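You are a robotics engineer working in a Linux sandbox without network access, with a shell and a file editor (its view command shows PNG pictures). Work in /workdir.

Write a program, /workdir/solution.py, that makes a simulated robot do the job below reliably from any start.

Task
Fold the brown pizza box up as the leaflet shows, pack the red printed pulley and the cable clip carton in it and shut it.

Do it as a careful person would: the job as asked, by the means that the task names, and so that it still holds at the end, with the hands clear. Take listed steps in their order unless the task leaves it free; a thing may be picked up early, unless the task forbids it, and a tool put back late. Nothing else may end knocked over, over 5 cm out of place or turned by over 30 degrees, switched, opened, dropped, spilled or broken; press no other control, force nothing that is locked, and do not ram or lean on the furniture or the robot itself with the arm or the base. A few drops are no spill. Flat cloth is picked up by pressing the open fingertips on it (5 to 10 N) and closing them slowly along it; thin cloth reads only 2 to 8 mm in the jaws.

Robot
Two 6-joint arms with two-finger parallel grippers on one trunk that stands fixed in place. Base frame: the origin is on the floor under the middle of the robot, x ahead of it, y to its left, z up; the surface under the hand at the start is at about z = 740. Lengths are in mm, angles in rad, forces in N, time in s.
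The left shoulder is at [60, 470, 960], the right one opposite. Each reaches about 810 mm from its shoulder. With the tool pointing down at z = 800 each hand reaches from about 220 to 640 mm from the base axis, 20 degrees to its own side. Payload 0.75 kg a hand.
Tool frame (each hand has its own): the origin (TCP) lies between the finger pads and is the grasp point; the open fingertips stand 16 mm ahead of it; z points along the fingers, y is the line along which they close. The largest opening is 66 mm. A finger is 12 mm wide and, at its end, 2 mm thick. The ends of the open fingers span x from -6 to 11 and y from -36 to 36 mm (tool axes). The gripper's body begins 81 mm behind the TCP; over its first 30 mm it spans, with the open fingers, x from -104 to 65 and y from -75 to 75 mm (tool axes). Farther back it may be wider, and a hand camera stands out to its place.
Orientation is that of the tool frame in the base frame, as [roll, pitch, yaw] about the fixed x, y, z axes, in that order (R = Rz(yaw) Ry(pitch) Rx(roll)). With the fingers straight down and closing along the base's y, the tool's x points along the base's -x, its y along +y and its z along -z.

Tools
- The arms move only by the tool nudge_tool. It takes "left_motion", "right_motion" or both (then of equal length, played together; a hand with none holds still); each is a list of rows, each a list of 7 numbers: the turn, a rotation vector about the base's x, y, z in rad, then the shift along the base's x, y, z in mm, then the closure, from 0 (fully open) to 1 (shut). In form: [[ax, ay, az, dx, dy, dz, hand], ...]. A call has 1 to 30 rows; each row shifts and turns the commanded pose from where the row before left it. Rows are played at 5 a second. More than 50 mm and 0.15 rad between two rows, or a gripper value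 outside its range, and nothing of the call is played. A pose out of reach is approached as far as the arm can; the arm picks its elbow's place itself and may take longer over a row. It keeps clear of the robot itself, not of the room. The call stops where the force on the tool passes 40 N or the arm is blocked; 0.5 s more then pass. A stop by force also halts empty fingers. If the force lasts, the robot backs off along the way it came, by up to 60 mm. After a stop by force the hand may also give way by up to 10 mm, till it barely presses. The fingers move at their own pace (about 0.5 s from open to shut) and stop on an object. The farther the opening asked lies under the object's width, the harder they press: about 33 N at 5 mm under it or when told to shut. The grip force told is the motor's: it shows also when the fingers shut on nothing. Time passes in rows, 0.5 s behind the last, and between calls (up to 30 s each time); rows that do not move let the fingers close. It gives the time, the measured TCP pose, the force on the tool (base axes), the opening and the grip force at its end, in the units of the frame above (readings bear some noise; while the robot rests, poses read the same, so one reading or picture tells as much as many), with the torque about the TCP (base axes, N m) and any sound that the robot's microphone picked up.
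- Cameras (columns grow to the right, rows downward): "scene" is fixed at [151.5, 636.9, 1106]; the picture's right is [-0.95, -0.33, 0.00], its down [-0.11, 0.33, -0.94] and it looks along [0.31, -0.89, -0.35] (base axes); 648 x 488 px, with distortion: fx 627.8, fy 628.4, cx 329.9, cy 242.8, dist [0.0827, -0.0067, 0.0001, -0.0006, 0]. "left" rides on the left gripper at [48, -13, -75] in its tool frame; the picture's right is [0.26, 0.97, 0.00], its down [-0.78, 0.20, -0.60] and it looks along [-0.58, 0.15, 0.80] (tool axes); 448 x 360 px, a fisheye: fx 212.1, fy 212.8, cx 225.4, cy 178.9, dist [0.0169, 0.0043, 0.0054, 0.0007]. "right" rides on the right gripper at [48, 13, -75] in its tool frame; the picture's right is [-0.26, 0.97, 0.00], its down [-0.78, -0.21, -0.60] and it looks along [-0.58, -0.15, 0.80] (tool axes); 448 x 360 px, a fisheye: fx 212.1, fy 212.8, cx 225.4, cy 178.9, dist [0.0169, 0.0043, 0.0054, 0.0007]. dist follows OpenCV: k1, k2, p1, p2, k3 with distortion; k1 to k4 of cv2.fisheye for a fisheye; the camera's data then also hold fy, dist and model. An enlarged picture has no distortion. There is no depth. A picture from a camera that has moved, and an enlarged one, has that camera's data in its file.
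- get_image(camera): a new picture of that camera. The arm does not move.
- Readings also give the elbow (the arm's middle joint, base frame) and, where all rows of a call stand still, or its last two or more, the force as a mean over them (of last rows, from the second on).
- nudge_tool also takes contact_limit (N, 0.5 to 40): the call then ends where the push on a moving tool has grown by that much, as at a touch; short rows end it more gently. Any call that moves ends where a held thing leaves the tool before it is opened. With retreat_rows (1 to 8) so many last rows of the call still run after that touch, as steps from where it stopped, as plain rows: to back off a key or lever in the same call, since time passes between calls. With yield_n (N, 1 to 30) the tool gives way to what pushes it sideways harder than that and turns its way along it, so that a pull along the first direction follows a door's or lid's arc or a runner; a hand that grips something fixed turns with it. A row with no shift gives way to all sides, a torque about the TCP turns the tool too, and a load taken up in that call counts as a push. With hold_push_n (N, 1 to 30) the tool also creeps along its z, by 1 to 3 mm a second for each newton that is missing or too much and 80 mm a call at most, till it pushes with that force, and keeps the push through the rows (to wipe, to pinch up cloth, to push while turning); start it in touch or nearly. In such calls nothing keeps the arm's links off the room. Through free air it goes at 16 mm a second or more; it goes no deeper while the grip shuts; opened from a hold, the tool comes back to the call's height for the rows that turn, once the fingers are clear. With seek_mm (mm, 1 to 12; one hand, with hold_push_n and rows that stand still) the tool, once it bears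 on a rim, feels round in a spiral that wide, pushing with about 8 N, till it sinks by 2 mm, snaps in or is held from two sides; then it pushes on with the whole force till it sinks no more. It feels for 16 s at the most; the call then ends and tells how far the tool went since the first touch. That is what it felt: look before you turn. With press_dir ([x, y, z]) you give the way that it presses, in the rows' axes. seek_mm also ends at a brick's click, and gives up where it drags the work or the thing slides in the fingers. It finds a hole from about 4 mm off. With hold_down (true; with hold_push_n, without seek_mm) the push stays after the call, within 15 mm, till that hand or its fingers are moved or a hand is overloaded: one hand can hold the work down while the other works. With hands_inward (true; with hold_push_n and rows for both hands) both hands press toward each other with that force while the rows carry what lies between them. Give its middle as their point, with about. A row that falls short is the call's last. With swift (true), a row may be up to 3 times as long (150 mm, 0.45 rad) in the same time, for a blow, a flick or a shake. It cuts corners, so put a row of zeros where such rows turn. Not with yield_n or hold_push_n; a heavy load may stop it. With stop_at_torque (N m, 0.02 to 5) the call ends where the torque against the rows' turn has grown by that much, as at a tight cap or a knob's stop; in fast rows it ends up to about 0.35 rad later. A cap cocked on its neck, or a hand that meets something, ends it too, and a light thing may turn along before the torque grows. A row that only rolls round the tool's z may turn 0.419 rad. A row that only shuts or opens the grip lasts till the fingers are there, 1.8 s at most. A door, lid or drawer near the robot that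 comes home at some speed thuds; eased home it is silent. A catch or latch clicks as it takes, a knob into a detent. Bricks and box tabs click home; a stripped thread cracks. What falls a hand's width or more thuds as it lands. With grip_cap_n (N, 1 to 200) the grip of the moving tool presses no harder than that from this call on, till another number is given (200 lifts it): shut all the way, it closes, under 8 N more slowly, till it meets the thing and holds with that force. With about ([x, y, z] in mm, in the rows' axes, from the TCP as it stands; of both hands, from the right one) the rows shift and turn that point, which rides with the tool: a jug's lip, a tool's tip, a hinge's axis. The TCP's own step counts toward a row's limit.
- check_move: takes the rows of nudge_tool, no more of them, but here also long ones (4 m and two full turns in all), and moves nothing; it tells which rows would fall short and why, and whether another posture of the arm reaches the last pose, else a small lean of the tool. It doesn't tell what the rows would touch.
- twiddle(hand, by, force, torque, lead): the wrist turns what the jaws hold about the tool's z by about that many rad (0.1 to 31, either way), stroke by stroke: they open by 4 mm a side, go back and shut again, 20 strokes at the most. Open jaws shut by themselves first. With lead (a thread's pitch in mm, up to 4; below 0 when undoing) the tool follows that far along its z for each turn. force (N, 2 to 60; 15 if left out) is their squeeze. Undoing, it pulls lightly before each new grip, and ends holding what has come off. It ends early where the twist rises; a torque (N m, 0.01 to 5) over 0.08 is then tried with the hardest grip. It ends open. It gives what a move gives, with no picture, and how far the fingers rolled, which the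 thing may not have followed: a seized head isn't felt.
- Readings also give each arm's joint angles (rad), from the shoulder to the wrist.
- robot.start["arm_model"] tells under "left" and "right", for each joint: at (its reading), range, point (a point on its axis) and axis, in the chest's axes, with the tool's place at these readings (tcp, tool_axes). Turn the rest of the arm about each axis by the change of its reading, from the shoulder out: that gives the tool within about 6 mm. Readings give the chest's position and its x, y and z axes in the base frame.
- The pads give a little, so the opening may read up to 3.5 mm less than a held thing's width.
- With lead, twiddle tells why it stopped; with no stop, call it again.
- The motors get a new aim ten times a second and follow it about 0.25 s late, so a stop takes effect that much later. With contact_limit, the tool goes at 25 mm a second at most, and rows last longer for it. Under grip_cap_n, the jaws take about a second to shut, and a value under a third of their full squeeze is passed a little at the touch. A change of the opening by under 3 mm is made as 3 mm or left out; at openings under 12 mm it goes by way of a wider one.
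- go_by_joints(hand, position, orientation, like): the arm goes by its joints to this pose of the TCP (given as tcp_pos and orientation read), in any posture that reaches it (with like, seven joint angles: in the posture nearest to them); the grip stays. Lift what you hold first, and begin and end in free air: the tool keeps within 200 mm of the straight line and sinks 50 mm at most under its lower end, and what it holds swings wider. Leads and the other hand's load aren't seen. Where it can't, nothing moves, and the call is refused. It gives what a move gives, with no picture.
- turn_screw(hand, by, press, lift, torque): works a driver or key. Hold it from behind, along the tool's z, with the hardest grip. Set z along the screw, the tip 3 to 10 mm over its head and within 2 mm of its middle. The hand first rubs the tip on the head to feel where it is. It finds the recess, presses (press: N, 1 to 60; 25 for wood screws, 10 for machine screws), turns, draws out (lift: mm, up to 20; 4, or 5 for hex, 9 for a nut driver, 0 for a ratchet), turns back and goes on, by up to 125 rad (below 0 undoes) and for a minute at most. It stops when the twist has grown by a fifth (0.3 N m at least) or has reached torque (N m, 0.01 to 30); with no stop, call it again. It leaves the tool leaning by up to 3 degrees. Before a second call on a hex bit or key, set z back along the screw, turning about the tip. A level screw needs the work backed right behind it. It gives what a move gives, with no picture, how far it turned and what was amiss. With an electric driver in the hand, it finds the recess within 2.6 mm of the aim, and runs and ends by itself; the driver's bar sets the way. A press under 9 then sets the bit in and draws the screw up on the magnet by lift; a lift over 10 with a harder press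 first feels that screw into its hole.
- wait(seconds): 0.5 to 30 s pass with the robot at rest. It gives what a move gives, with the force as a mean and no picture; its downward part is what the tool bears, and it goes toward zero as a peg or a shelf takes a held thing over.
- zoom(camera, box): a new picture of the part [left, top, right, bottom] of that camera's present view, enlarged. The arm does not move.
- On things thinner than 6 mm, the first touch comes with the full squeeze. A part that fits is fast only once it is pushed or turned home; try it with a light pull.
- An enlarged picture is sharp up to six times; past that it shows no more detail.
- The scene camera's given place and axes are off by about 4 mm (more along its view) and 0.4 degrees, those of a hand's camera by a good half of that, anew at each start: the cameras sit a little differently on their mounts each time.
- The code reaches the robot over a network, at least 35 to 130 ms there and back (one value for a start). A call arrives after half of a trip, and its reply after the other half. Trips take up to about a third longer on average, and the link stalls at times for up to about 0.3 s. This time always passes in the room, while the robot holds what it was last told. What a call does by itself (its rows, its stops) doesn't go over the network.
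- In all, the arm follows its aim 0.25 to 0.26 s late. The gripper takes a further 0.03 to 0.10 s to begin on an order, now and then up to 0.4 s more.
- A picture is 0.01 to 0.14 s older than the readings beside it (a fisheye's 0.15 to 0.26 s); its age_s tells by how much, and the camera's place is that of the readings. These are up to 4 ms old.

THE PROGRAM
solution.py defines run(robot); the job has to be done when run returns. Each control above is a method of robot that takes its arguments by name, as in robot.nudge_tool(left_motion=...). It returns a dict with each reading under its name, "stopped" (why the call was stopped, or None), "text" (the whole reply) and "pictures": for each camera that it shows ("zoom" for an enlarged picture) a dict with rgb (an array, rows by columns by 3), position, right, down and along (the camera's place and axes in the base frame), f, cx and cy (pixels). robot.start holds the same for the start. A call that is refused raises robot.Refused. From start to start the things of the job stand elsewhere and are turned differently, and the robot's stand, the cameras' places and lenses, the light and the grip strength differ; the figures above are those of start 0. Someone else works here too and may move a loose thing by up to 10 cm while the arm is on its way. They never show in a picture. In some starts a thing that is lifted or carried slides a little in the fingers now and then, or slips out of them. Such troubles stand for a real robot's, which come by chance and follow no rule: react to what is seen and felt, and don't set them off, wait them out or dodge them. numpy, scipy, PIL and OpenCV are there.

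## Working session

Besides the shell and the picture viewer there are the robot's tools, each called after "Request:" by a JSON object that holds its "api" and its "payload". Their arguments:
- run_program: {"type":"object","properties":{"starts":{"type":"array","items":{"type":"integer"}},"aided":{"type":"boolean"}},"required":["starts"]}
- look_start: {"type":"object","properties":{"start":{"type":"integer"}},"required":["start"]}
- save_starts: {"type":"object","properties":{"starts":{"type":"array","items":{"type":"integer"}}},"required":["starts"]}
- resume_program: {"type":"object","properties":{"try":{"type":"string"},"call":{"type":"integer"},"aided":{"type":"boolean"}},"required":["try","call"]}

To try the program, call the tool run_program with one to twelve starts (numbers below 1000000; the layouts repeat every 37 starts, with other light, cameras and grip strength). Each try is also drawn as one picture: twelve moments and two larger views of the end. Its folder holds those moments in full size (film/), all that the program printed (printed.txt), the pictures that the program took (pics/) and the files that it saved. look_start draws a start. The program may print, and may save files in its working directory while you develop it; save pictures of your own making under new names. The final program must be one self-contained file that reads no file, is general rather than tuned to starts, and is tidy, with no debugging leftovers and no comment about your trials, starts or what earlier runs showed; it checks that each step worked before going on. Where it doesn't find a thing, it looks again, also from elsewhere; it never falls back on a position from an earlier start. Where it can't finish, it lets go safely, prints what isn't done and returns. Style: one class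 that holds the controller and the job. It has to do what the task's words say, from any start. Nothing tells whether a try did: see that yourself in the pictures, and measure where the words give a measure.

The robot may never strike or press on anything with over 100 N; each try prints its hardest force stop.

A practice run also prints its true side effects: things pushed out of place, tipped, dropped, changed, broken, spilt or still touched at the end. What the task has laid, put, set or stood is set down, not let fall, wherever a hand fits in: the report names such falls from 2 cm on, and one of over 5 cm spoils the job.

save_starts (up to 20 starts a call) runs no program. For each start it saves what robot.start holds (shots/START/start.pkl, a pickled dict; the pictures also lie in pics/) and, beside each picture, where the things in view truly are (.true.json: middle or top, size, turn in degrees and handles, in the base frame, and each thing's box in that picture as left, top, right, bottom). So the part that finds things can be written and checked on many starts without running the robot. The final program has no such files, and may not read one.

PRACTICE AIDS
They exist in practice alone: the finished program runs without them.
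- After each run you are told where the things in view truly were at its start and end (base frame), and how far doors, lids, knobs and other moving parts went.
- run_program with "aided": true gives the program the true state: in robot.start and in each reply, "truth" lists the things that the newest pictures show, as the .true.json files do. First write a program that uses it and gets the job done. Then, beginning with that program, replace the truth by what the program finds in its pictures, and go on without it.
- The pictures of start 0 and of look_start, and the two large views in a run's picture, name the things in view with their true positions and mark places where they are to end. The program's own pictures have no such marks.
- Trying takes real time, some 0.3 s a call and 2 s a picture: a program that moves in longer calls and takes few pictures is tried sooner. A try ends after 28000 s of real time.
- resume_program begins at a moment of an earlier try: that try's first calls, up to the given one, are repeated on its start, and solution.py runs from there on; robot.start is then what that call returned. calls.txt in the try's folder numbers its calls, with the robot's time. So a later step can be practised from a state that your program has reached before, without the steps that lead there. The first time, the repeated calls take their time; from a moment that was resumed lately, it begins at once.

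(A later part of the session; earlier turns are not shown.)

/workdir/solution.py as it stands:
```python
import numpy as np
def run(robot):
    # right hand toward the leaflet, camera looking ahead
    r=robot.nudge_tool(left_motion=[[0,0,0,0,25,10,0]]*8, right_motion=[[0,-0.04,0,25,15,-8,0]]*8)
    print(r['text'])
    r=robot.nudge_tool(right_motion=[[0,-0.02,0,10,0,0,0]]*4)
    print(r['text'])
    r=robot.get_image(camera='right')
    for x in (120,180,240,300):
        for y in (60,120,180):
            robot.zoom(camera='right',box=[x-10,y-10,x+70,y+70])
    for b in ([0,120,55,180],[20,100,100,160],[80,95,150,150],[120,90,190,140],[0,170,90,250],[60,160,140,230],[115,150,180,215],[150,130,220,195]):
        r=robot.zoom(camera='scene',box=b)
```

Request:
{"api": "run_program", "payload": {"starts": [0]}}

```text
start 0: the program ran to its end; ended at 5 s after 23 calls; force stops 0; side effects: none; picture: runs/003_start0/film.png
truly, at the start (base frame, mm): brown pizza box middle [380.0, -54.0, 741.0], turned -156.0 degrees; red printed pulley middle [580.0, 16.0, 748.0], turned 78.0 degrees; brown pizza box inside top [381.0, -55.0, 743.0], turned -156.0 degrees; cable clip carton middle [602.0, -98.0, 748.0], turned 87.0 degrees; brown pizza box wall top middle [324.0, 74.0, 741.0], turned to -0.0 degrees (shut 90.0, open 0.0); brown pizza box inner wall middle [313.0, 99.0, 741.0], turned to 0.0 degrees (shut 90.0, open 0.0); brown pizza box front wall middle [335.0, 48.0, 741.0], turned to -0.0 degrees (shut 90.0, open 0.0); brown pizza box left front ear middle [432.0, 92.0, 741.0], turned to -0.0 degrees (shut 90.0, open 0.0); brown pizza box right front ear middle [238.0, 7.0, 741.0], turned to -0.0 degrees (shut 90.0, open 0.0);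 brown pizza box left side middle [477.0, -11.0, 741.0], turned to 0.0 degrees (shut 90.0, open 0.0); brown pizza box right side middle [283.0, -96.0, 741.0], turned to 0.0 degrees (shut 90.0, open 0.0); brown pizza box right back ear middle [327.0, -198.0, 741.0], turned to 0.0 degrees (shut 90.0, open 0.0); brown pizza box back wall middle [425.0, -155.0, 741.0], turned to -0.0 degrees (shut 90.0, open 0.0); brown pizza box right lid wing middle [381.0, -294.0, 741.0], turned to 0.0 degrees (shut 90.0, open 0.0); brown pizza box left back ear middle [522.0, -112.0, 741.0], turned to 0.0 degrees (shut 90.0, open 0.0); red scrap tray middle [455.0, 345.0, 754.0], turned -90.0 degrees
truly, at the end (base frame, mm): brown pizza box middle [380.0, -54.0, 741.0], turned -156.0 degrees; red printed pulley middle [580.0, 16.0, 748.0], turned 78.0 degrees; brown pizza box inside top [381.0, -55.0, 743.0], turned -156.0 degrees; cable clip carton middle [602.0, -98.0, 748.0], turned 87.0 degrees; brown pizza box left side middle [477.0, -11.0, 741.0], turned to 0.0 degrees (shut 90.0, open 0.0); brown pizza box left back ear middle [522.0, -112.0, 741.0], turned to 0.0 degrees (shut 90.0, open 0.0); brown pizza box back wall middle [425.0, -155.0, 741.0], turned to -0.0 degrees (shut 90.0, open 0.0); brown pizza box left lid wing middle [557.0, -217.0, 741.0], turned to 0.0 degrees (shut 90.0, open 0.0); brown pizza box left front ear middle [432.0, 92.0, 741.0], turned to -0.0 degrees (shut 90.0, open 0.0); leaflet middle [767.0, -133.0, 873.0], turned -93.0 degrees; brown pizza box lid middle [467.0, -253.0, 741.0], turned to 0.0 degrees (shut 90.0, open 0.0); brown pizza box front wall middle [335.0, 48.0, 741.0], turned to -0.0 degrees (shut 90.0, open 0.0); red scrap tray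 middle [455.0, 345.0, 754.0], turned -90.0 degrees; black thumb nut middle [440.0, 488.0, 804.0], turned -90.0 degrees; brown pizza box right side middle [283.0, -96.0, 741.0], turned to 0.0 degrees (shut 90.0, open 0.0); brown pizza box right back ear middle [327.0, -198.0, 741.0], turned to 0.0 degrees (shut 90.0, open 0.0)
truly, parts that move: brown pizza box wall top turns from 90 (shut) to 0 (open) degrees: -0 at the start, -0 to -0 on the way, -0 at the end; brown pizza box inner wall turns from 90 (shut) to 0 (open) degrees: 0 at the start, 0 to 0 on the way, 0 at the end; brown pizza box front wall turns from 90 (shut) to 0 (open) degrees: -0 at the start, -0 to -0 on the way, -0 at the end; brown pizza box left front ear turns from 90 (shut) to 0 (open) degrees: -0 at the start, -0 to -0 on the way, -0 at the end; brown pizza box right front ear turns from 90 (shut) to 0 (open) degrees: -0 at the start, -0 to -0 on the way, -0 at the end; brown pizza box left side turns from 90 (shut) to 0 (open) degrees: 0 at the start, 0 to 0 on the way, 0 at the end; brown pizza box right side turns from 90 (shut) to 0 (open) degrees: 0 at the start, 0 to 0 on the way, 0 at the end; brown pizza box right back ear turns from 90 (shut) to 0 (open) degrees: 0 at the start, 0 to 0 on the way, 0 at the end
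t: 2.4
left_tcp_pos: [343.1, 286.5, 1053.5]
left_orientation: [3.131, -0.012, 3.137]
left_force: [4.1, -2.1, 0.0]
left_ft_torque: [-0.05, -0.13, 0.01]
left_gripper_width: 66.0
left_grasp_force: 0.1
left_joint angles: [0.576, -0.063, 0.0, 1.667, -0.002, 1.553, 0.571]
left_elbow: [94.1, 448.0, 1263.1]
right_tcp_pos: [496.1, -56.4, 991.6]
right_orientation: [-3.131, 0.292, -3.135]
right_force: [-3.5, -4.5, -1.1]
right_ft_torque: [0.08, -0.08, 0.03]
right_gripper_width: 66.0
right_grasp_force: 0.1
right_joint angles: [0.831, 0.937, 0.0, 0.318, -0.22, 1.691, 0.777]
right_elbow: [247.0, -265.1, 1090.2]
right hand out of reach, approached as far as the arm can: row 8 (row 8: the arm is stretched; short by 11.0 mm and 0.017 rad)
left joints allow a turn about the tool's z of: [3.491, -2.443]
right joints allow a turn about the tool's z of: [2.269, -3.84]
chest position: [0.1, -0.0, 959.8]
chest axes: [[1.0, 0.0, 0.0], [0.0, 1.0, 0.0], [0.0, 0.0, 1.0]]
t: 3.1
left_tcp_pos: [343.0, 286.7, 1053.5]
left_orientation: [3.133, -0.012, 3.137]
left_force: [3.5, -2.4, 0.7]
left_ft_torque: [-0.02, -0.11, 0.0]
left_gripper_width: 66.0
left_grasp_force: 0.0
left_joint angles: [0.574, -0.063, 0.0, 1.667, 0.0, 1.553, 0.569]
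left_elbow: [94.1, 448.0, 1263.1]
right_tcp_pos: [500.9, -57.6, 993.8]
right_orientation: [-3.135, 0.304, -3.134]
right_force: [1.2, 1.1, 1.4]
right_ft_torque: [-0.06, 0.13, -0.01]
right_gripper_width: 66.0
right_grasp_force: 0.0
right_joint angles: [0.826, 0.951, 0.0, 0.284, -0.227, 1.696, 0.766]
right_elbow: [249.0, -265.0, 1086.1]
right hand out of reach, approached as far as the arm can: row 1 (row 1: the arm is stretched; short by 6.0 mm and 0.017 rad)
right joints allow a turn about the tool's z of: [2.269, -3.84]
chest position: [0.1, -0.0, 959.8]
chest axes: [[1.0, 0.0, 0.0], [0.0, 1.0, 0.0], [0.0, 0.0, 1.0]]
```

```bash
cd /workdir; ls runs/003_start0/pics/*.png; python3 - <<'EOF'
from PIL import Image
import glob
fs=sorted(glob.glob('runs/003_start0/pics/*zoom.png'))
ims=[Image.open(f) for f in fs]
print([i.size for i in ims])
W=Image.new('RGB',(1600,1200))
for k,im in enumerate(ims[:12]):
    W.paste(im.resize((400,400)),((k//3)*400,(k%3)*400))
W.rotate(180).save('m1.png')
W=Image.new('RGB',(1950,1470))
for k,im in enumerate(ims[12:]):
    W.paste(im,((k%3)*650,(k//3)*490))
W.save('m2.png')
EOF
```

```text
runs/003_start0/pics/000_left.png
runs/003_start0/pics/000_right.png
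runs/003_start0/pics/000_scene.png
runs/003_start0/pics/003_right.png
runs/003_start0/pics/004_zoom.png
runs/003_start0/pics/005_zoom.png
runs/003_start0/pics/006_zoom.png
runs/003_start0/pics/007_zoom.png
runs/003_start0/pics/008_zoom.png
runs/003_start0/pics/009_zoom.png
runs/003_start0/pics/010_zoom.png
runs/003_start0/pics/011_zoom.png
runs/003_start0/pics/012_zoom.png
runs/003_start0/pics/013_zoom.png
runs/003_start0/pics/014_zoom.png
runs/003_start0/pics/015_zoom.png
runs/003_start0/pics/016_zoom.png
runs/003_start0/pics/017_zoom.png
runs/003_start0/pics/018_zoom.png
runs/003_start0/pics/019_zoom.png
runs/003_start0/pics/020_zoom.png
runs/003_start0/pics/021_zoom.png
runs/003_start0/pics/022_zoom.png
runs/003_start0/pics/024_zoom.png
[(448, 448), (448, 448), (448, 448), (448, 448), (448, 448), (448, 448), (448, 448), (448, 448), (448, 448), (448, 448), (448, 448), (448, 448), (648, 488), (648, 488), (648, 488), (648, 488), (648, 488), (648, 488), (648, 488), (648, 488)]
```

View /workdir/m1.png

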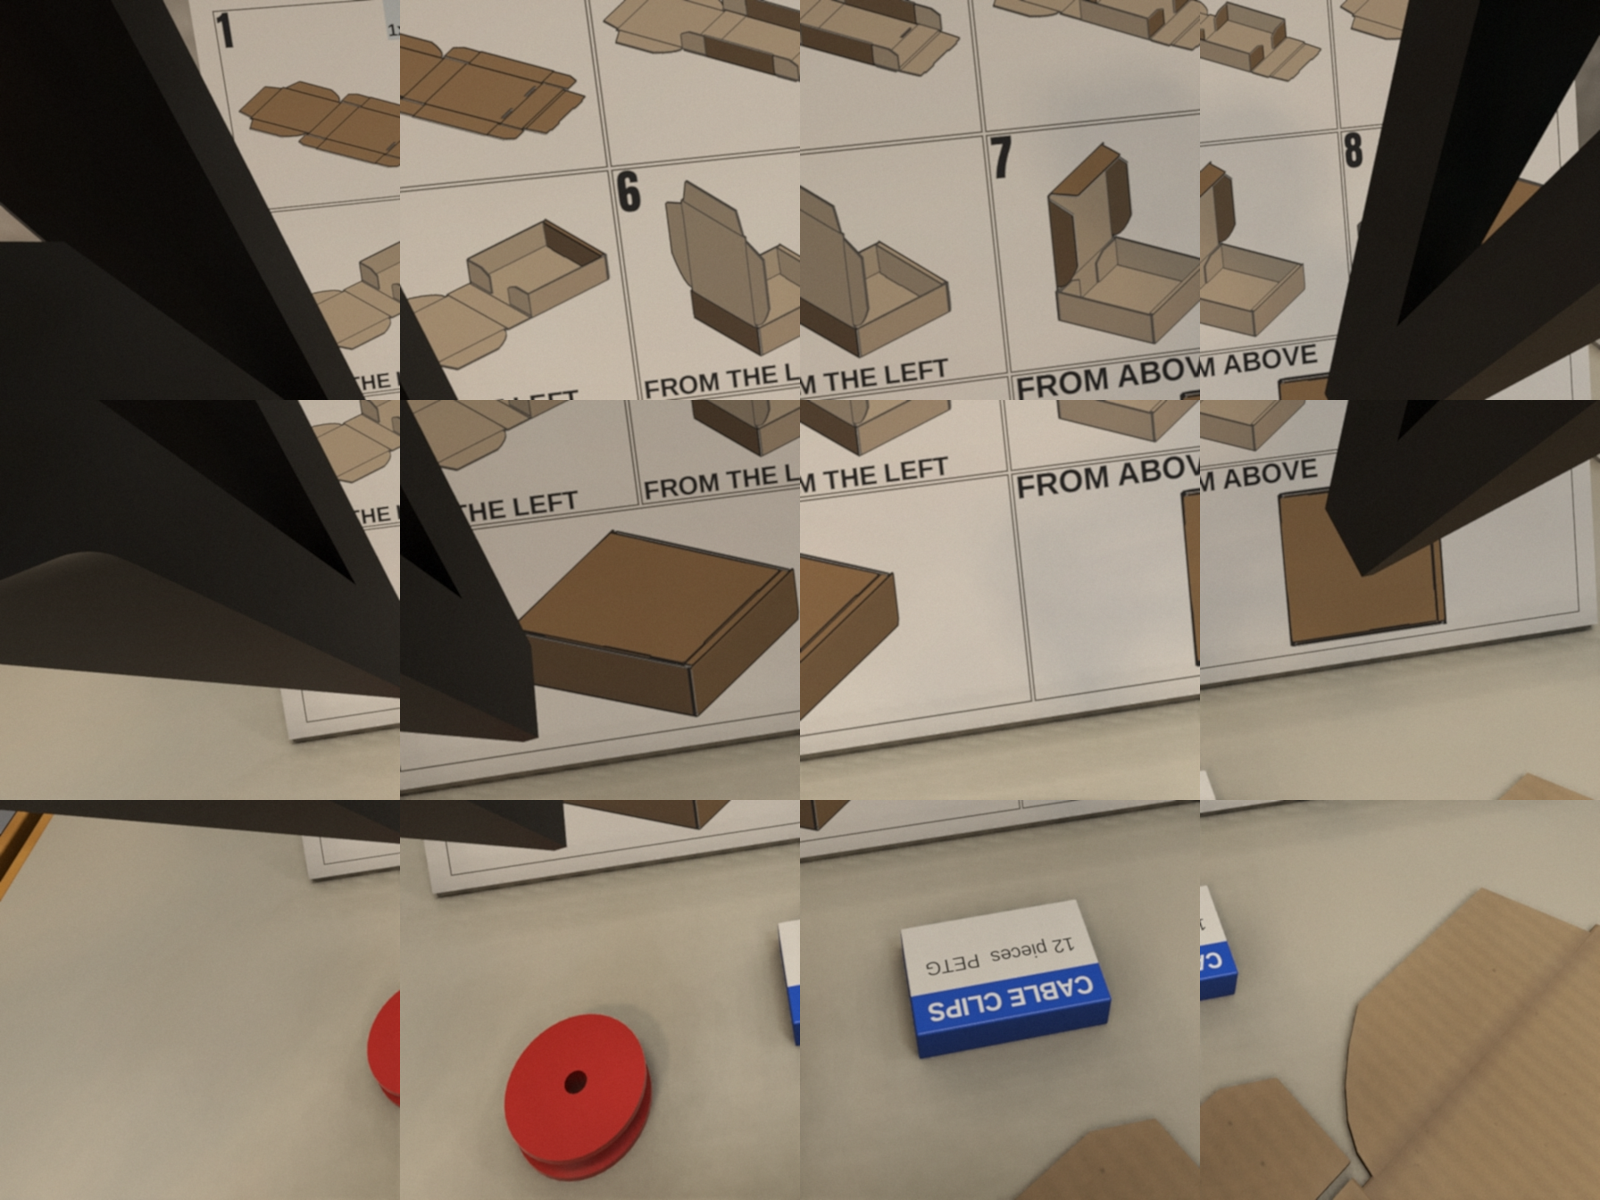

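View /workdir/m2.png

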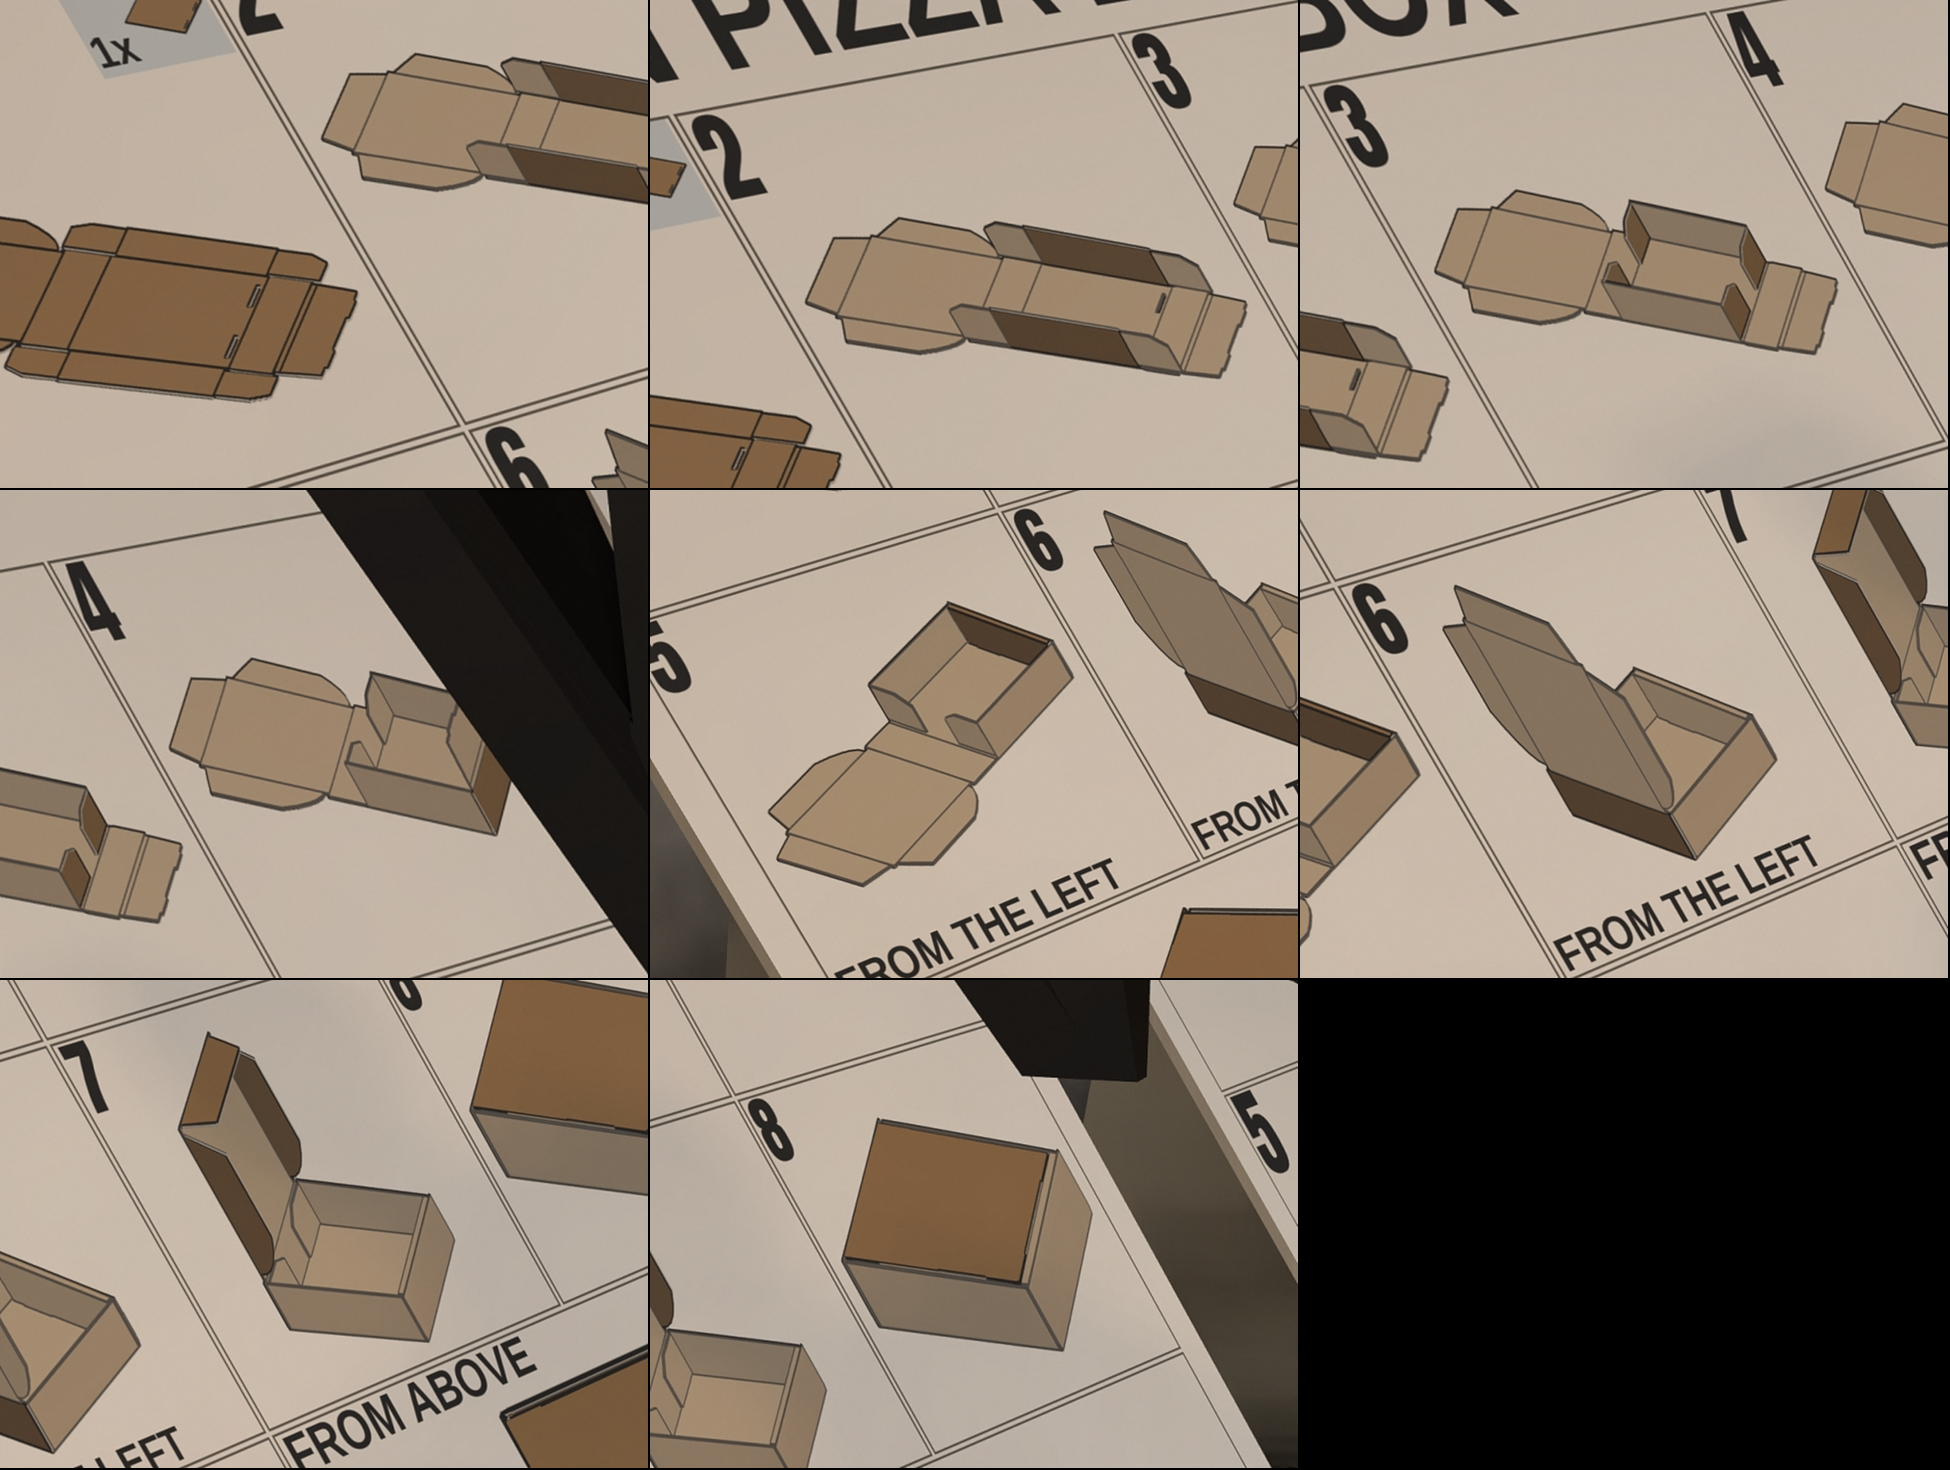

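```bash
cd /workdir; python3 -c "import mujoco" ; pip list 2>/dev/null | head -40; python3 - <<'EOF'
import json, numpy as np, collections
D=collections.defaultdict(list)
others=collections.defaultdict(list)
for s in range(20):
    T={}
    for c in ['scene','left','right']:
        for t in json.load(open(f'shots/{s}/pics/000_{c}.true.json'))['things']:
            T[t['name']]=t
    b=T['brown pizza box']; th=np.radians(b['yaw']-180)
    R=np.array([[np.cos(th),-np.sin(th),0],[np.sin(th),np.cos(th),0],[0,0,1]])
    c=np.array(b['centre']);c[2]=740
    for k,t in T.items():
        if 'pivot' in t:
            D[k].append(np.r_[R.T@(t['pivot']-c),R.T@(t['centre']-c),R.T@t['axis'],t['shut_open']])
        elif 'pizza' not in k and 'pulley' not in k and 'carton' not in k: others[k].append((s,t.get('centre')))
np.set_printoptions(precision=1,suppress=True,linewidth=200)
for k,v in sorted(D.items()): print(k[16:].ljust(18),len(v),np.mean(v,0), np.std(v,0).max().round(1))
for s in range(0,20,3): print(json.load(open(f'shots/{s}/pics/000_scene.json')))
import pickle
for s in range(20):
    d=pickle.load(open(f'shots/{s}/start.pkl','rb'))
    print(s,d['left_tcp_pos'],d['right_tcp_pos'],d['chest position'],d['arm_model']['left']['point'][1],d['pictures']['scene']['position'])
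print({k:type(v) for k,v in d['pictures']['left'].items()})
EOF
```

```text
back wall          16 [   0.1  -86.6    1.     0.1 -111.2    1.    -1.     0.     0.    90.     0. ] 0.6
front wall         19 [  0.   86.6   1.   -0.2 111.1   1.    1.   -0.    0.   90.    0. ] 0.8
inner wall         16 [ -0.  142.5   1.    0.1 166.6   1.    1.   -0.    0.   90.    0. ] 0.9
left back ear      12 [ 106.6  -83.3    1.   105.9 -110.7    1.    -1.     0.     0.    90.     0. ] 0.8
left front ear     14 [106.6  83.1   1.  105.9 112.3   1.    1.   -0.    0.   90.    0. ] 0.7
left lid wing      9 [  77.3 -217.4    1.    96.3 -220.5    1.     0.    -1.     0.    90.     0. ] 1.3
left side          14 [ 81.4   0.    1.  106.1   0.1   1.   -0.   -1.    0.   90.    0. ] 0.6
lid                14 [  -0.1 -135.7    1.    -0.  -217.3    1.    -1.     0.     0.    90.     0. ] 1.1
lid flap           7 [   0.7 -298.7    1.     0.5 -318.6    1.    -1.    -0.     0.    90.     0. ] 1.4
right back ear     15 [-106.9  -83.3    1.  -106.1 -110.8    1.    -1.     0.     0.    90.     0. ] 0.8
right front ear    18 [-106.9   83.2    1.  -106.   112.4    1.     1.    -0.     0.    90.     0. ] 0.7
right lid wing     15 [ -77.1 -217.4    1.   -96.  -220.5    1.     0.     1.     0.    90.     0. ] 1.2
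right side         16 [ -81.6    0.1    1.  -106.2    0.1    1.     0.     1.     0.    90.     0. ] 0.6
wall top           17 [  0.  135.5   1.    0.1 139.1   1.    1.   -0.    0.   90.    0. ] 0.9
{'position': [151.5, 636.9, 1106.0], 'right': [-0.9455, -0.3257, 0.0], 'down': [-0.113, 0.3279, -0.9379], 'along': [0.3055, -0.8868, -0.3468], 'f': 627.8, 'cx': 329.9, 'cy': 242.8, 'fy': 628.4, 'dist': [0.0827, -0.0067, 0.0001, -0.0006, 0], 'model': 'radial', 'age_s': 0.044}
{'position': [156.2, -828.4, 1086.6], 'right': [0.9401, -0.341, 0.0], 'down': [-0.105, -0.2895, -0.9514], 'along': [0.3244, 0.8944, -0.308], 'f': 598.9, 'cx': 329.9, 'cy': 242.8, 'fy': 599.5, 'dist': [0.0827, -0.0067, 0.0001, -0.0006, 0], 'model': 'radial', 'age_s': 0.026}
{'position': [-115.3, 1005.8, 1247.3], 'right': [-0.8149, -0.5796, 0.0], 'down': [-0.1833, 0.2577, -0.9487], 'along': [0.5499, -0.7731, -0.3162], 'f': 645.1, 'cx': 329.9, 'cy': 242.8, 'fy': 645.7, 'dist': [0.0827, -0.0067, 0.0001, -0.0006, 0], 'model': 'radial', 'age_s': 0.026}
{'position': [120.1, 678.9, 1201.0], 'right': [-0.9449, -0.3272, 0.0], 'down': [-0.1413, 0.4082, -0.9019], 'along': [0.2951, -0.8522, -0.4319], 'f': 644.3, 'cx': 329.9, 'cy': 242.8, 'fy': 645.0, 'dist': [0.0827, -0.0067, 0.0001, -0.0006, 0], 'model': 'radial', 'age_s': 0.05}
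{'position': [174.0, 688.1, 1079.8], 'right': [-0.934, -0.3572, 0.0], 'down': [-0.1054, 0.2756, -0.9555], 'along': [0.3413, -0.8924, -0.2951], 'f': 509.0, 'cx': 329.9, 'cy': 242.8, 'fy': 509.5, 'dist': [0.0827, -0.0067, 0.0001, -0.0006, 0], 'model': 'radial', 'age_s': 0.095}
{'position': [98.2, 1115.7, 1127.4], 'right': [-0.9629, -0.27, 0.0], 'down': [-0.0643, 0.2292, -0.9713], 'along': [0.2622, -0.9352, -0.238], 'f': 645.1, 'cx': 329.9, 'cy': 242.8, 'fy': 645.7, 'dist': [0.0827, -0.0067, 0.0001, -0.0006, 0], 'model': 'radial', 'age_s': 0.033}
{'position': [-81.5, 492.7, 1139.5], 'right': [-0.7338, -0.6793, 0.0], 'down': [-0.2056, 0.2221, -0.9531], 'along': [0.6475, -0.6994, -0.3026], 'f': 645.1, 'cx': 329.9, 'cy': 242.8, 'fy': 645.7, 'dist': [0.0827, -0.0067, 0.0001, -0.0006, 0], 'model': 'radial', 'age_s': 0.06}
0 [340.7, 90.3, 970.6] [307.8, -173.5, 1057.5] [0.1, -0.0, 959.8] [60.0, 470.0, 0.0] [ 151.5  636.9 1106. ]
1 [329.6, 125.9, 1011.3] [322.9, -142.6, 1038.1] [-0.1, 0.0, 959.9] [60.0, 470.0, 0.0] [ 128.5 -788.2 1123.9]
2 [425.5, 291.4, 976.4] [358.3, -673.6, 981.9] [-0.0, 0.1, 960.0] [60.0, 470.0, 0.0] [ -61.4 -963.  1127.7]
3 [372.6, 187.0, 987.9] [327.2, -130.0, 990.7] [-0.1, -0.1, 959.8] [60.0, 470.0, 0.0] [ 156.2 -828.4 1086.6]
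4 [317.1, 154.8, 1039.7] [344.6, -73.0, 1039.4] [0.0, 0.1, 960.1] [60.0, 470.0, 0.0] [ 126.3  747.6 1132.3]
5 [317.4, 154.2, 1048.6] [343.5, -77.5, 991.9] [-0.1, 0.0, 960.0] [60.0, 470.0, 0.0] [ 209.9 -751.5 1119.5]
6 [334.2, 707.3, 1030.1] [359.8, -211.4, 1009.4] [-0.1, -0.1, 960.1] [60.0, 470.0, 0.0] [-115.3 1005.8 1247.3]
7 [443.4, 402.5, 1026.7] [378.3, -641.7, 978.0] [0.1, -0.0, 960.1] [60.0, 470.0, 0.0] [ 219.1 1161.4 1295.6]
8 [339.7, 95.6, 1032.0] [382.2, -164.7, 981.8] [0.0, 0.1, 960.1] [60.0, 470.0, 0.0] [   49.8 -1117.   1377.8]
9 [337.1, 105.5, 991.4] [327.7, -130.6, 1046.7] [-0.0, -0.0, 960.0] [60.0, 470.0, 0.0] [ 120.1  678.9 1201. ]
10 [342.0, 87.2, 1000.5] [355.4, -218.4, 1035.7] [-0.1, -0.0, 960.1] [60.0, 470.0, 0.0] [ 165.7 -950.6 1194.5]
11 [325.2, 716.5, 1010.7] [335.4, -106.8, 973.5] [-0.1, 0.1, 960.1] [60.0, 470.0, 0.0] [ 153.2 -844.7 1123.5]
12 [389.8, 147.9, 972.1] [322.8, -718.3, 989.9] [-0.0, -0.0, 959.8] [60.0, 470.0, 0.0] [ 174.   688.1 1079.8]
13 [274.8, 89.5, 1056.5] [373.2, -185.3, 965.4] [0.1, 0.1, 960.0] [60.0, 470.0, 0.0] [  125.2 -1221.9  1269.7]
14 [357.6, 214.5, 1017.2] [332.8, -116.7, 983.9] [-0.2, 0.1, 959.9] [60.0, 470.0, 0.0] [  -74.6 -1063.1  1403.9]
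15 [322.5, 144.3, 1038.6] [274.5, -88.0, 1064.3] [-0.1, -0.0, 960.0] [60.0, 470.0, 0.0] [  98.2 1115.7 1127.4]
16 [388.4, 150.9, 971.5] [370.2, -191.3, 975.4] [-0.1, -0.1, 960.1] [60.0, 470.0, 0.0] [  63.8  979.5 1282.3]
17 [310.6, 169.2, 1066.9] [331.3, -119.4, 979.6] [-0.1, -0.0, 960.0] [60.0, 470.0, 0.0] [ 247.6 -843.2 1239.6]
18 [331.5, 120.6, 1047.7] [297.9, -743.6, 1028.0] [-0.3, 0.1, 960.2] [60.0, 470.0, 0.0] [ -81.5  492.7 1139.5]
19 [405.7, 247.2, 1021.5] [286.0, -37.1, 1060.2] [-0.1, 0.1, 959.9] [60.0, 470.0, 0.0] [ 129.7 -806.  1067.5]
{'position': <class 'numpy.ndarray'>, 'right': <class 'numpy.ndarray'>, 'down': <class 'numpy.ndarray'>, 'along': <class 'numpy.ndarray'>, 'f': <class 'float'>, 'cx': <class 'float'>, 'cy': <class 'float'>, 'fy': <class 'float'>, 'dist': <class 'numpy.ndarray'>, 'model': <class 'str'>, 'age_s': <class 'float'>, 'rgb': <class 'numpy.ndarray'>}
```

```bash
cd /workdir; python3 - <<'EOF'
from PIL import Image
W=Image.new('RGB',(432*4,325*5))
for s in range(20):
    W.paste(Image.open(f'shots/{s}/pics/000_scene.png').resize((432,325),Image.LANCZOS),((s%4)*432,(s//4)*325))
W.save('m1.png')
EOF
```

```text
(no output)
```

View /workdir/m1.png

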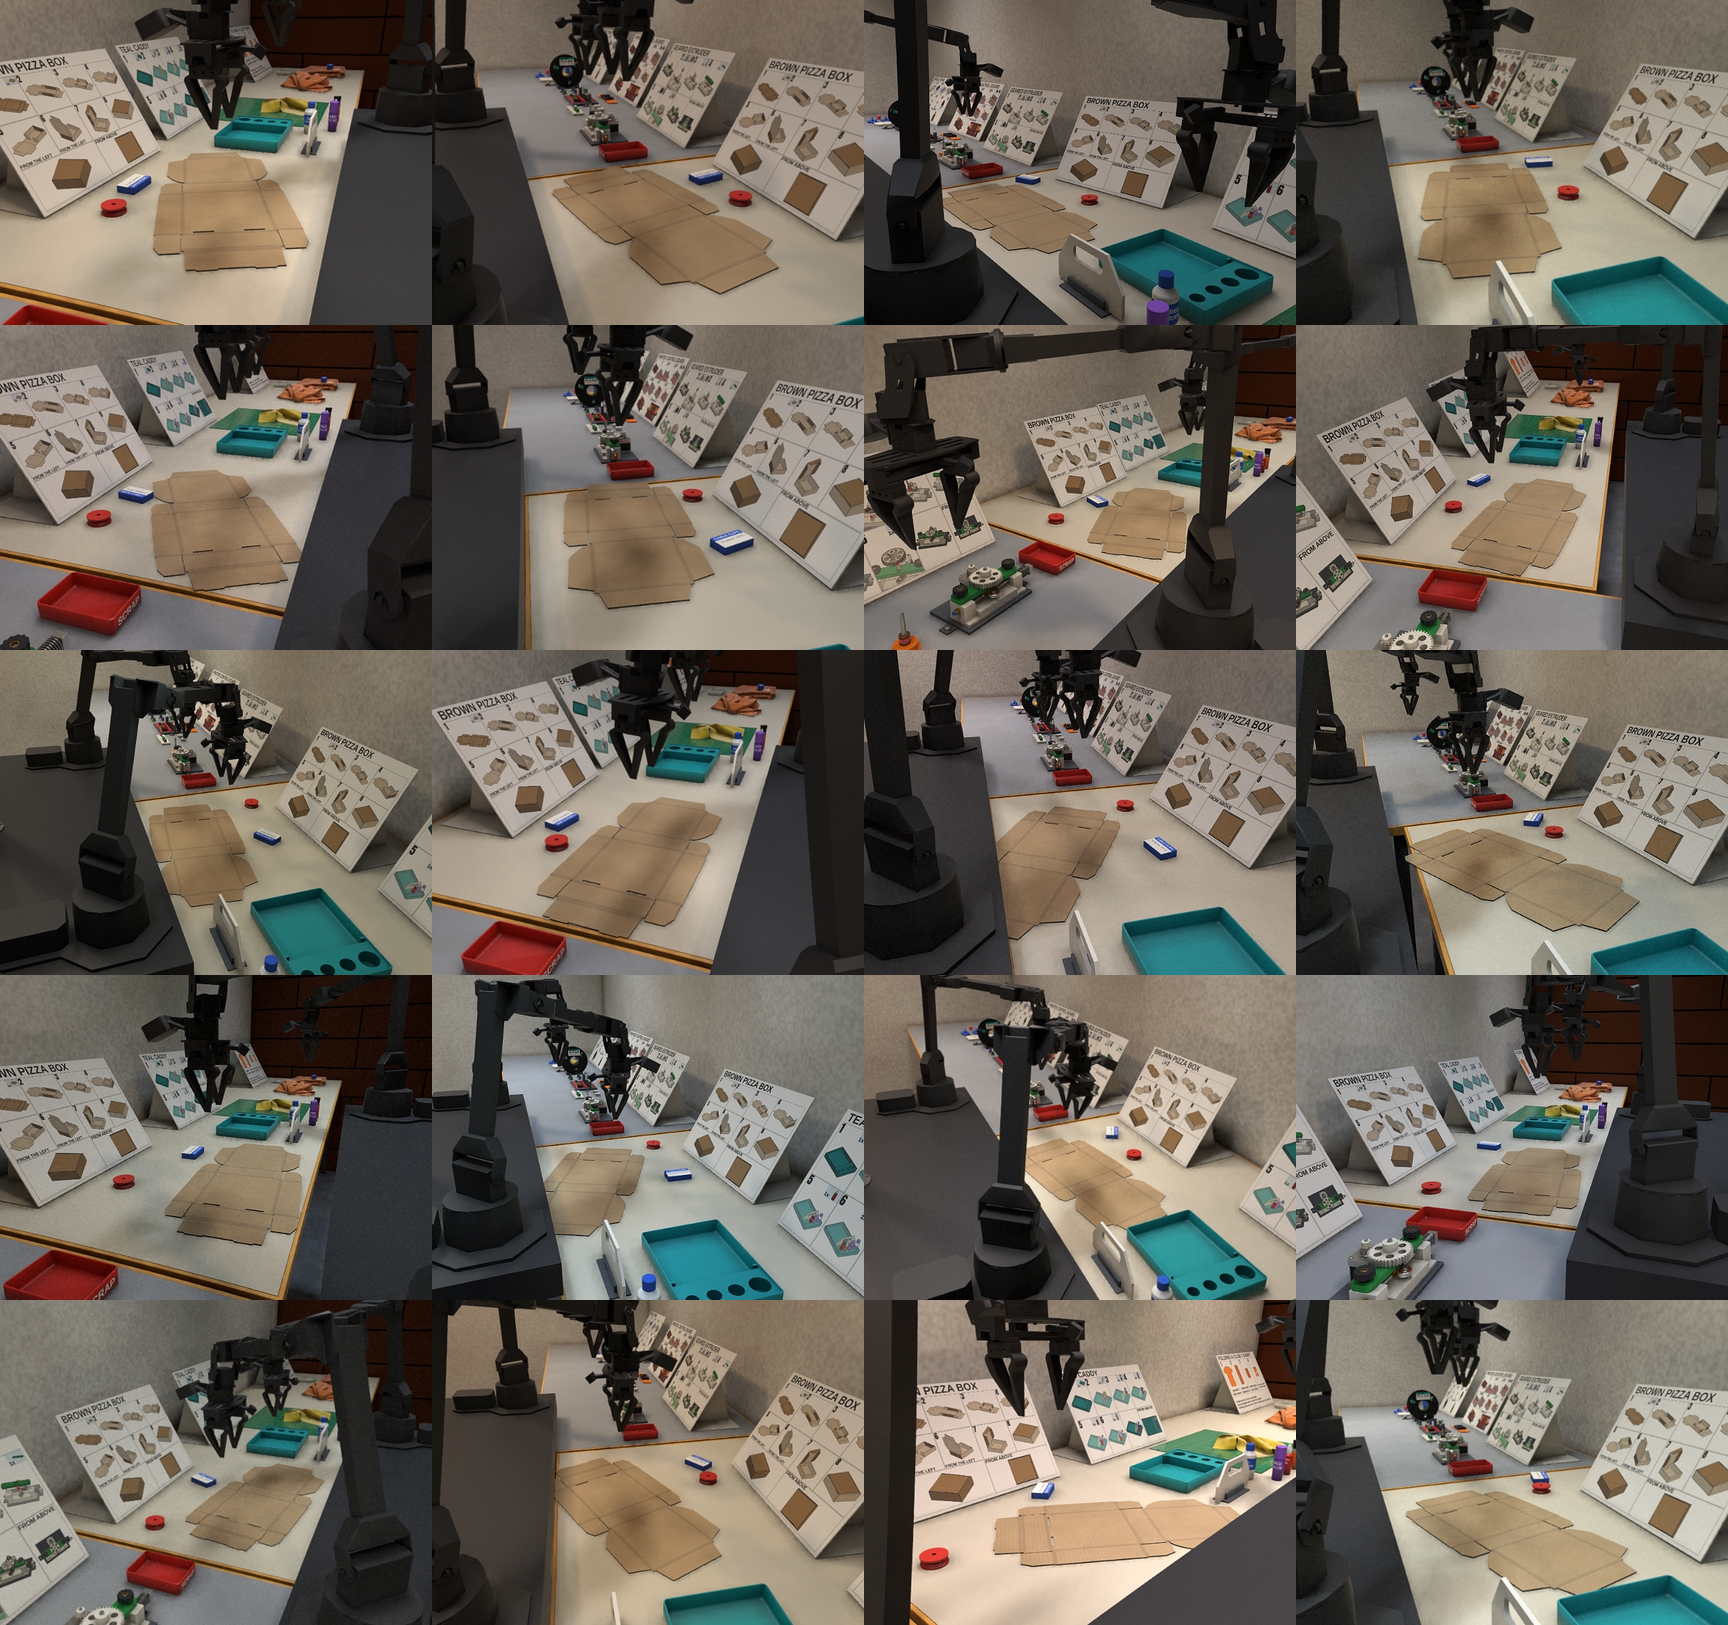

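```bash
mkdir -p /workdir/dev; cd /workdir/dev; cat > base0.py <<'EOF'
import numpy as np, pickle, cv2
from scipy.spatial.transform import Rotation as Rot
np.set_printoptions(precision=1,suppress=True,linewidth=200)
def tool(zdir, ydir):
    z=np.array(zdir,float); z/=np.linalg.norm(z)
    y=np.array(ydir,float); y-=z*(y@z); y/=np.linalg.norm(y)
    return np.column_stack([np.cross(y,z),y,z])
def Rz(d): return Rot.from_euler('z',d,degrees=True).as_matrix()
def Ry(d): return Rot.from_euler('y',d,degrees=True).as_matrix()
def Rx(d): return Rot.from_euler('x',d,degrees=True).as_matrix()
DOWN=tool([0,0,-1],[0,1,0])
class D:
    def __init__(s,robot):
        s.r=robot; s.last=robot.start; s.log=[]
        s.cmd={h:list(s.meas(h)) for h in('left','right')}
        s.g={h:1-s.last[h+'_gripper_width']/66 if s.last[h+'_gripper_width']<64 else 0. for h in s.cmd}
    def meas(s,h):
        return np.array(s.last[h+'_tcp_pos'],float), Rot.from_euler('xyz',s.last[h+'_orientation']).as_matrix()
    def go(s,n=None,step=30,**kw):
        opts={k:kw.pop(k) for k in list(kw) if k not in('left','right')}
        m=1;dl={}
        for h,(p,R,g) in kw.items():
            p0,R0=s.cmd[h]
            p=p0 if p is None else np.array(p,float); R=R0 if R is None else R
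            w=Rot.from_matrix(R@R0.T).as_rotvec(); dl[h]=(w,p-p0,s.g[h] if g is None else g)
            m=max(m,int(np.ceil(np.linalg.norm(p-p0)/step)),int(np.ceil(np.linalg.norm(w)/0.12)))
            s.cmd[h]=[p,R]; s.g[h]=dl[h][2]
        n=max(n or 1,m)
        a={h+'_motion':[[*map(float,w/n),*map(float,d/n),float(min(1,max(0,g)))]]*n for h,(w,d,g) in dl.items()}
        s.last=s.r.nudge_tool(**a,**opts)
        for l in s.last['text'].split('\n'):
            if not l.startswith(('t:','left_','right_','chest','left joints','right joints')): print('   !',l)
        return s.last
    def rep(s,h,tag=''):
        p,R=s.meas(h); print(tag,h[0],'p',p,'err',p-s.cmd[h][0],'rot',np.degrees(Rot.from_matrix(R@s.cmd[h][1].T).as_rotvec()),'F',np.array(s.last[h+'_force']),'w',s.last[h+'_gripper_width'])
    def snap(s,cam,box=None,tag=''):
        r=s.r.get_image(camera=cam) if box is None else s.r.zoom(camera=cam,box=box)
        pic=r['pictures'][cam if box is None else 'zoom']
        s.log.append(dict(tag=tag,cam=cam,pic=pic,truth=r.get('truth'),read={k:v for k,v in s.last.items() if k not in('pictures','truth')},cmd={h:list(v) for h,v in s.cmd.items()}))
        return r
    def save(s): pickle.dump(s.log,open('log.pkl','wb'))
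EOF
cat > e1.py <<'EOF'
def run(robot):
    d=D(robot)
    d.go(right=([300,-330,1000],DOWN,0),left=([330,230,860],Rz(19)@DOWN,0)); d.rep('left'); d.rep('right')
    box=[170,60,490,330]
    for yaw in (19,109):
        for g in (0,1):
            d.go(left=(None,Rz(yaw-180+180)@DOWN if yaw==19 else Rz(yaw-180)@DOWN,g),n=4); d.rep('left')
            d.snap('scene',tag='grip'); d.snap('left',tag='grip')
            d.snap('scene',[150,0,550,340],tag='grip')
    d.go(left=(None,DOWN,0))
    for p,R in [([380,100,900],DOWN),([380,60,850],Rx(-20)@DOWN),([420,0,850],Rx(-35)@Ry(-15)@DOWN),([330,50,900],Rz(90)@DOWN),([330,50,900],Rz(-90)@DOWN),([330,0,880],Rx(-25)@Rz(-90)@DOWN),([330,50,900],DOWN),([380,100,900],DOWN)]:
        d.go(left=(p,R,0)); d.rep('left'); d.snap('left',tag='cal')
    d.go(left=([330,300,1000],DOWN,0))
    for p,R in [([400,-200,900],DOWN),([400,-120,850],Rx(20)@DOWN),([420,-50,850],Rx(35)@Ry(-15)@DOWN),([380,-150,900],Rz(90)@DOWN),([380,-150,900],DOWN),([380,-150,900],Rz(-90)@DOWN),([400,-200,900],DOWN)]:
        d.go(right=(p,R,0)); d.rep('right'); d.snap('right',tag='cal')
    d.save()
EOF
cat base0.py e1.py > ../solution.py
```

```text
(no output)
```

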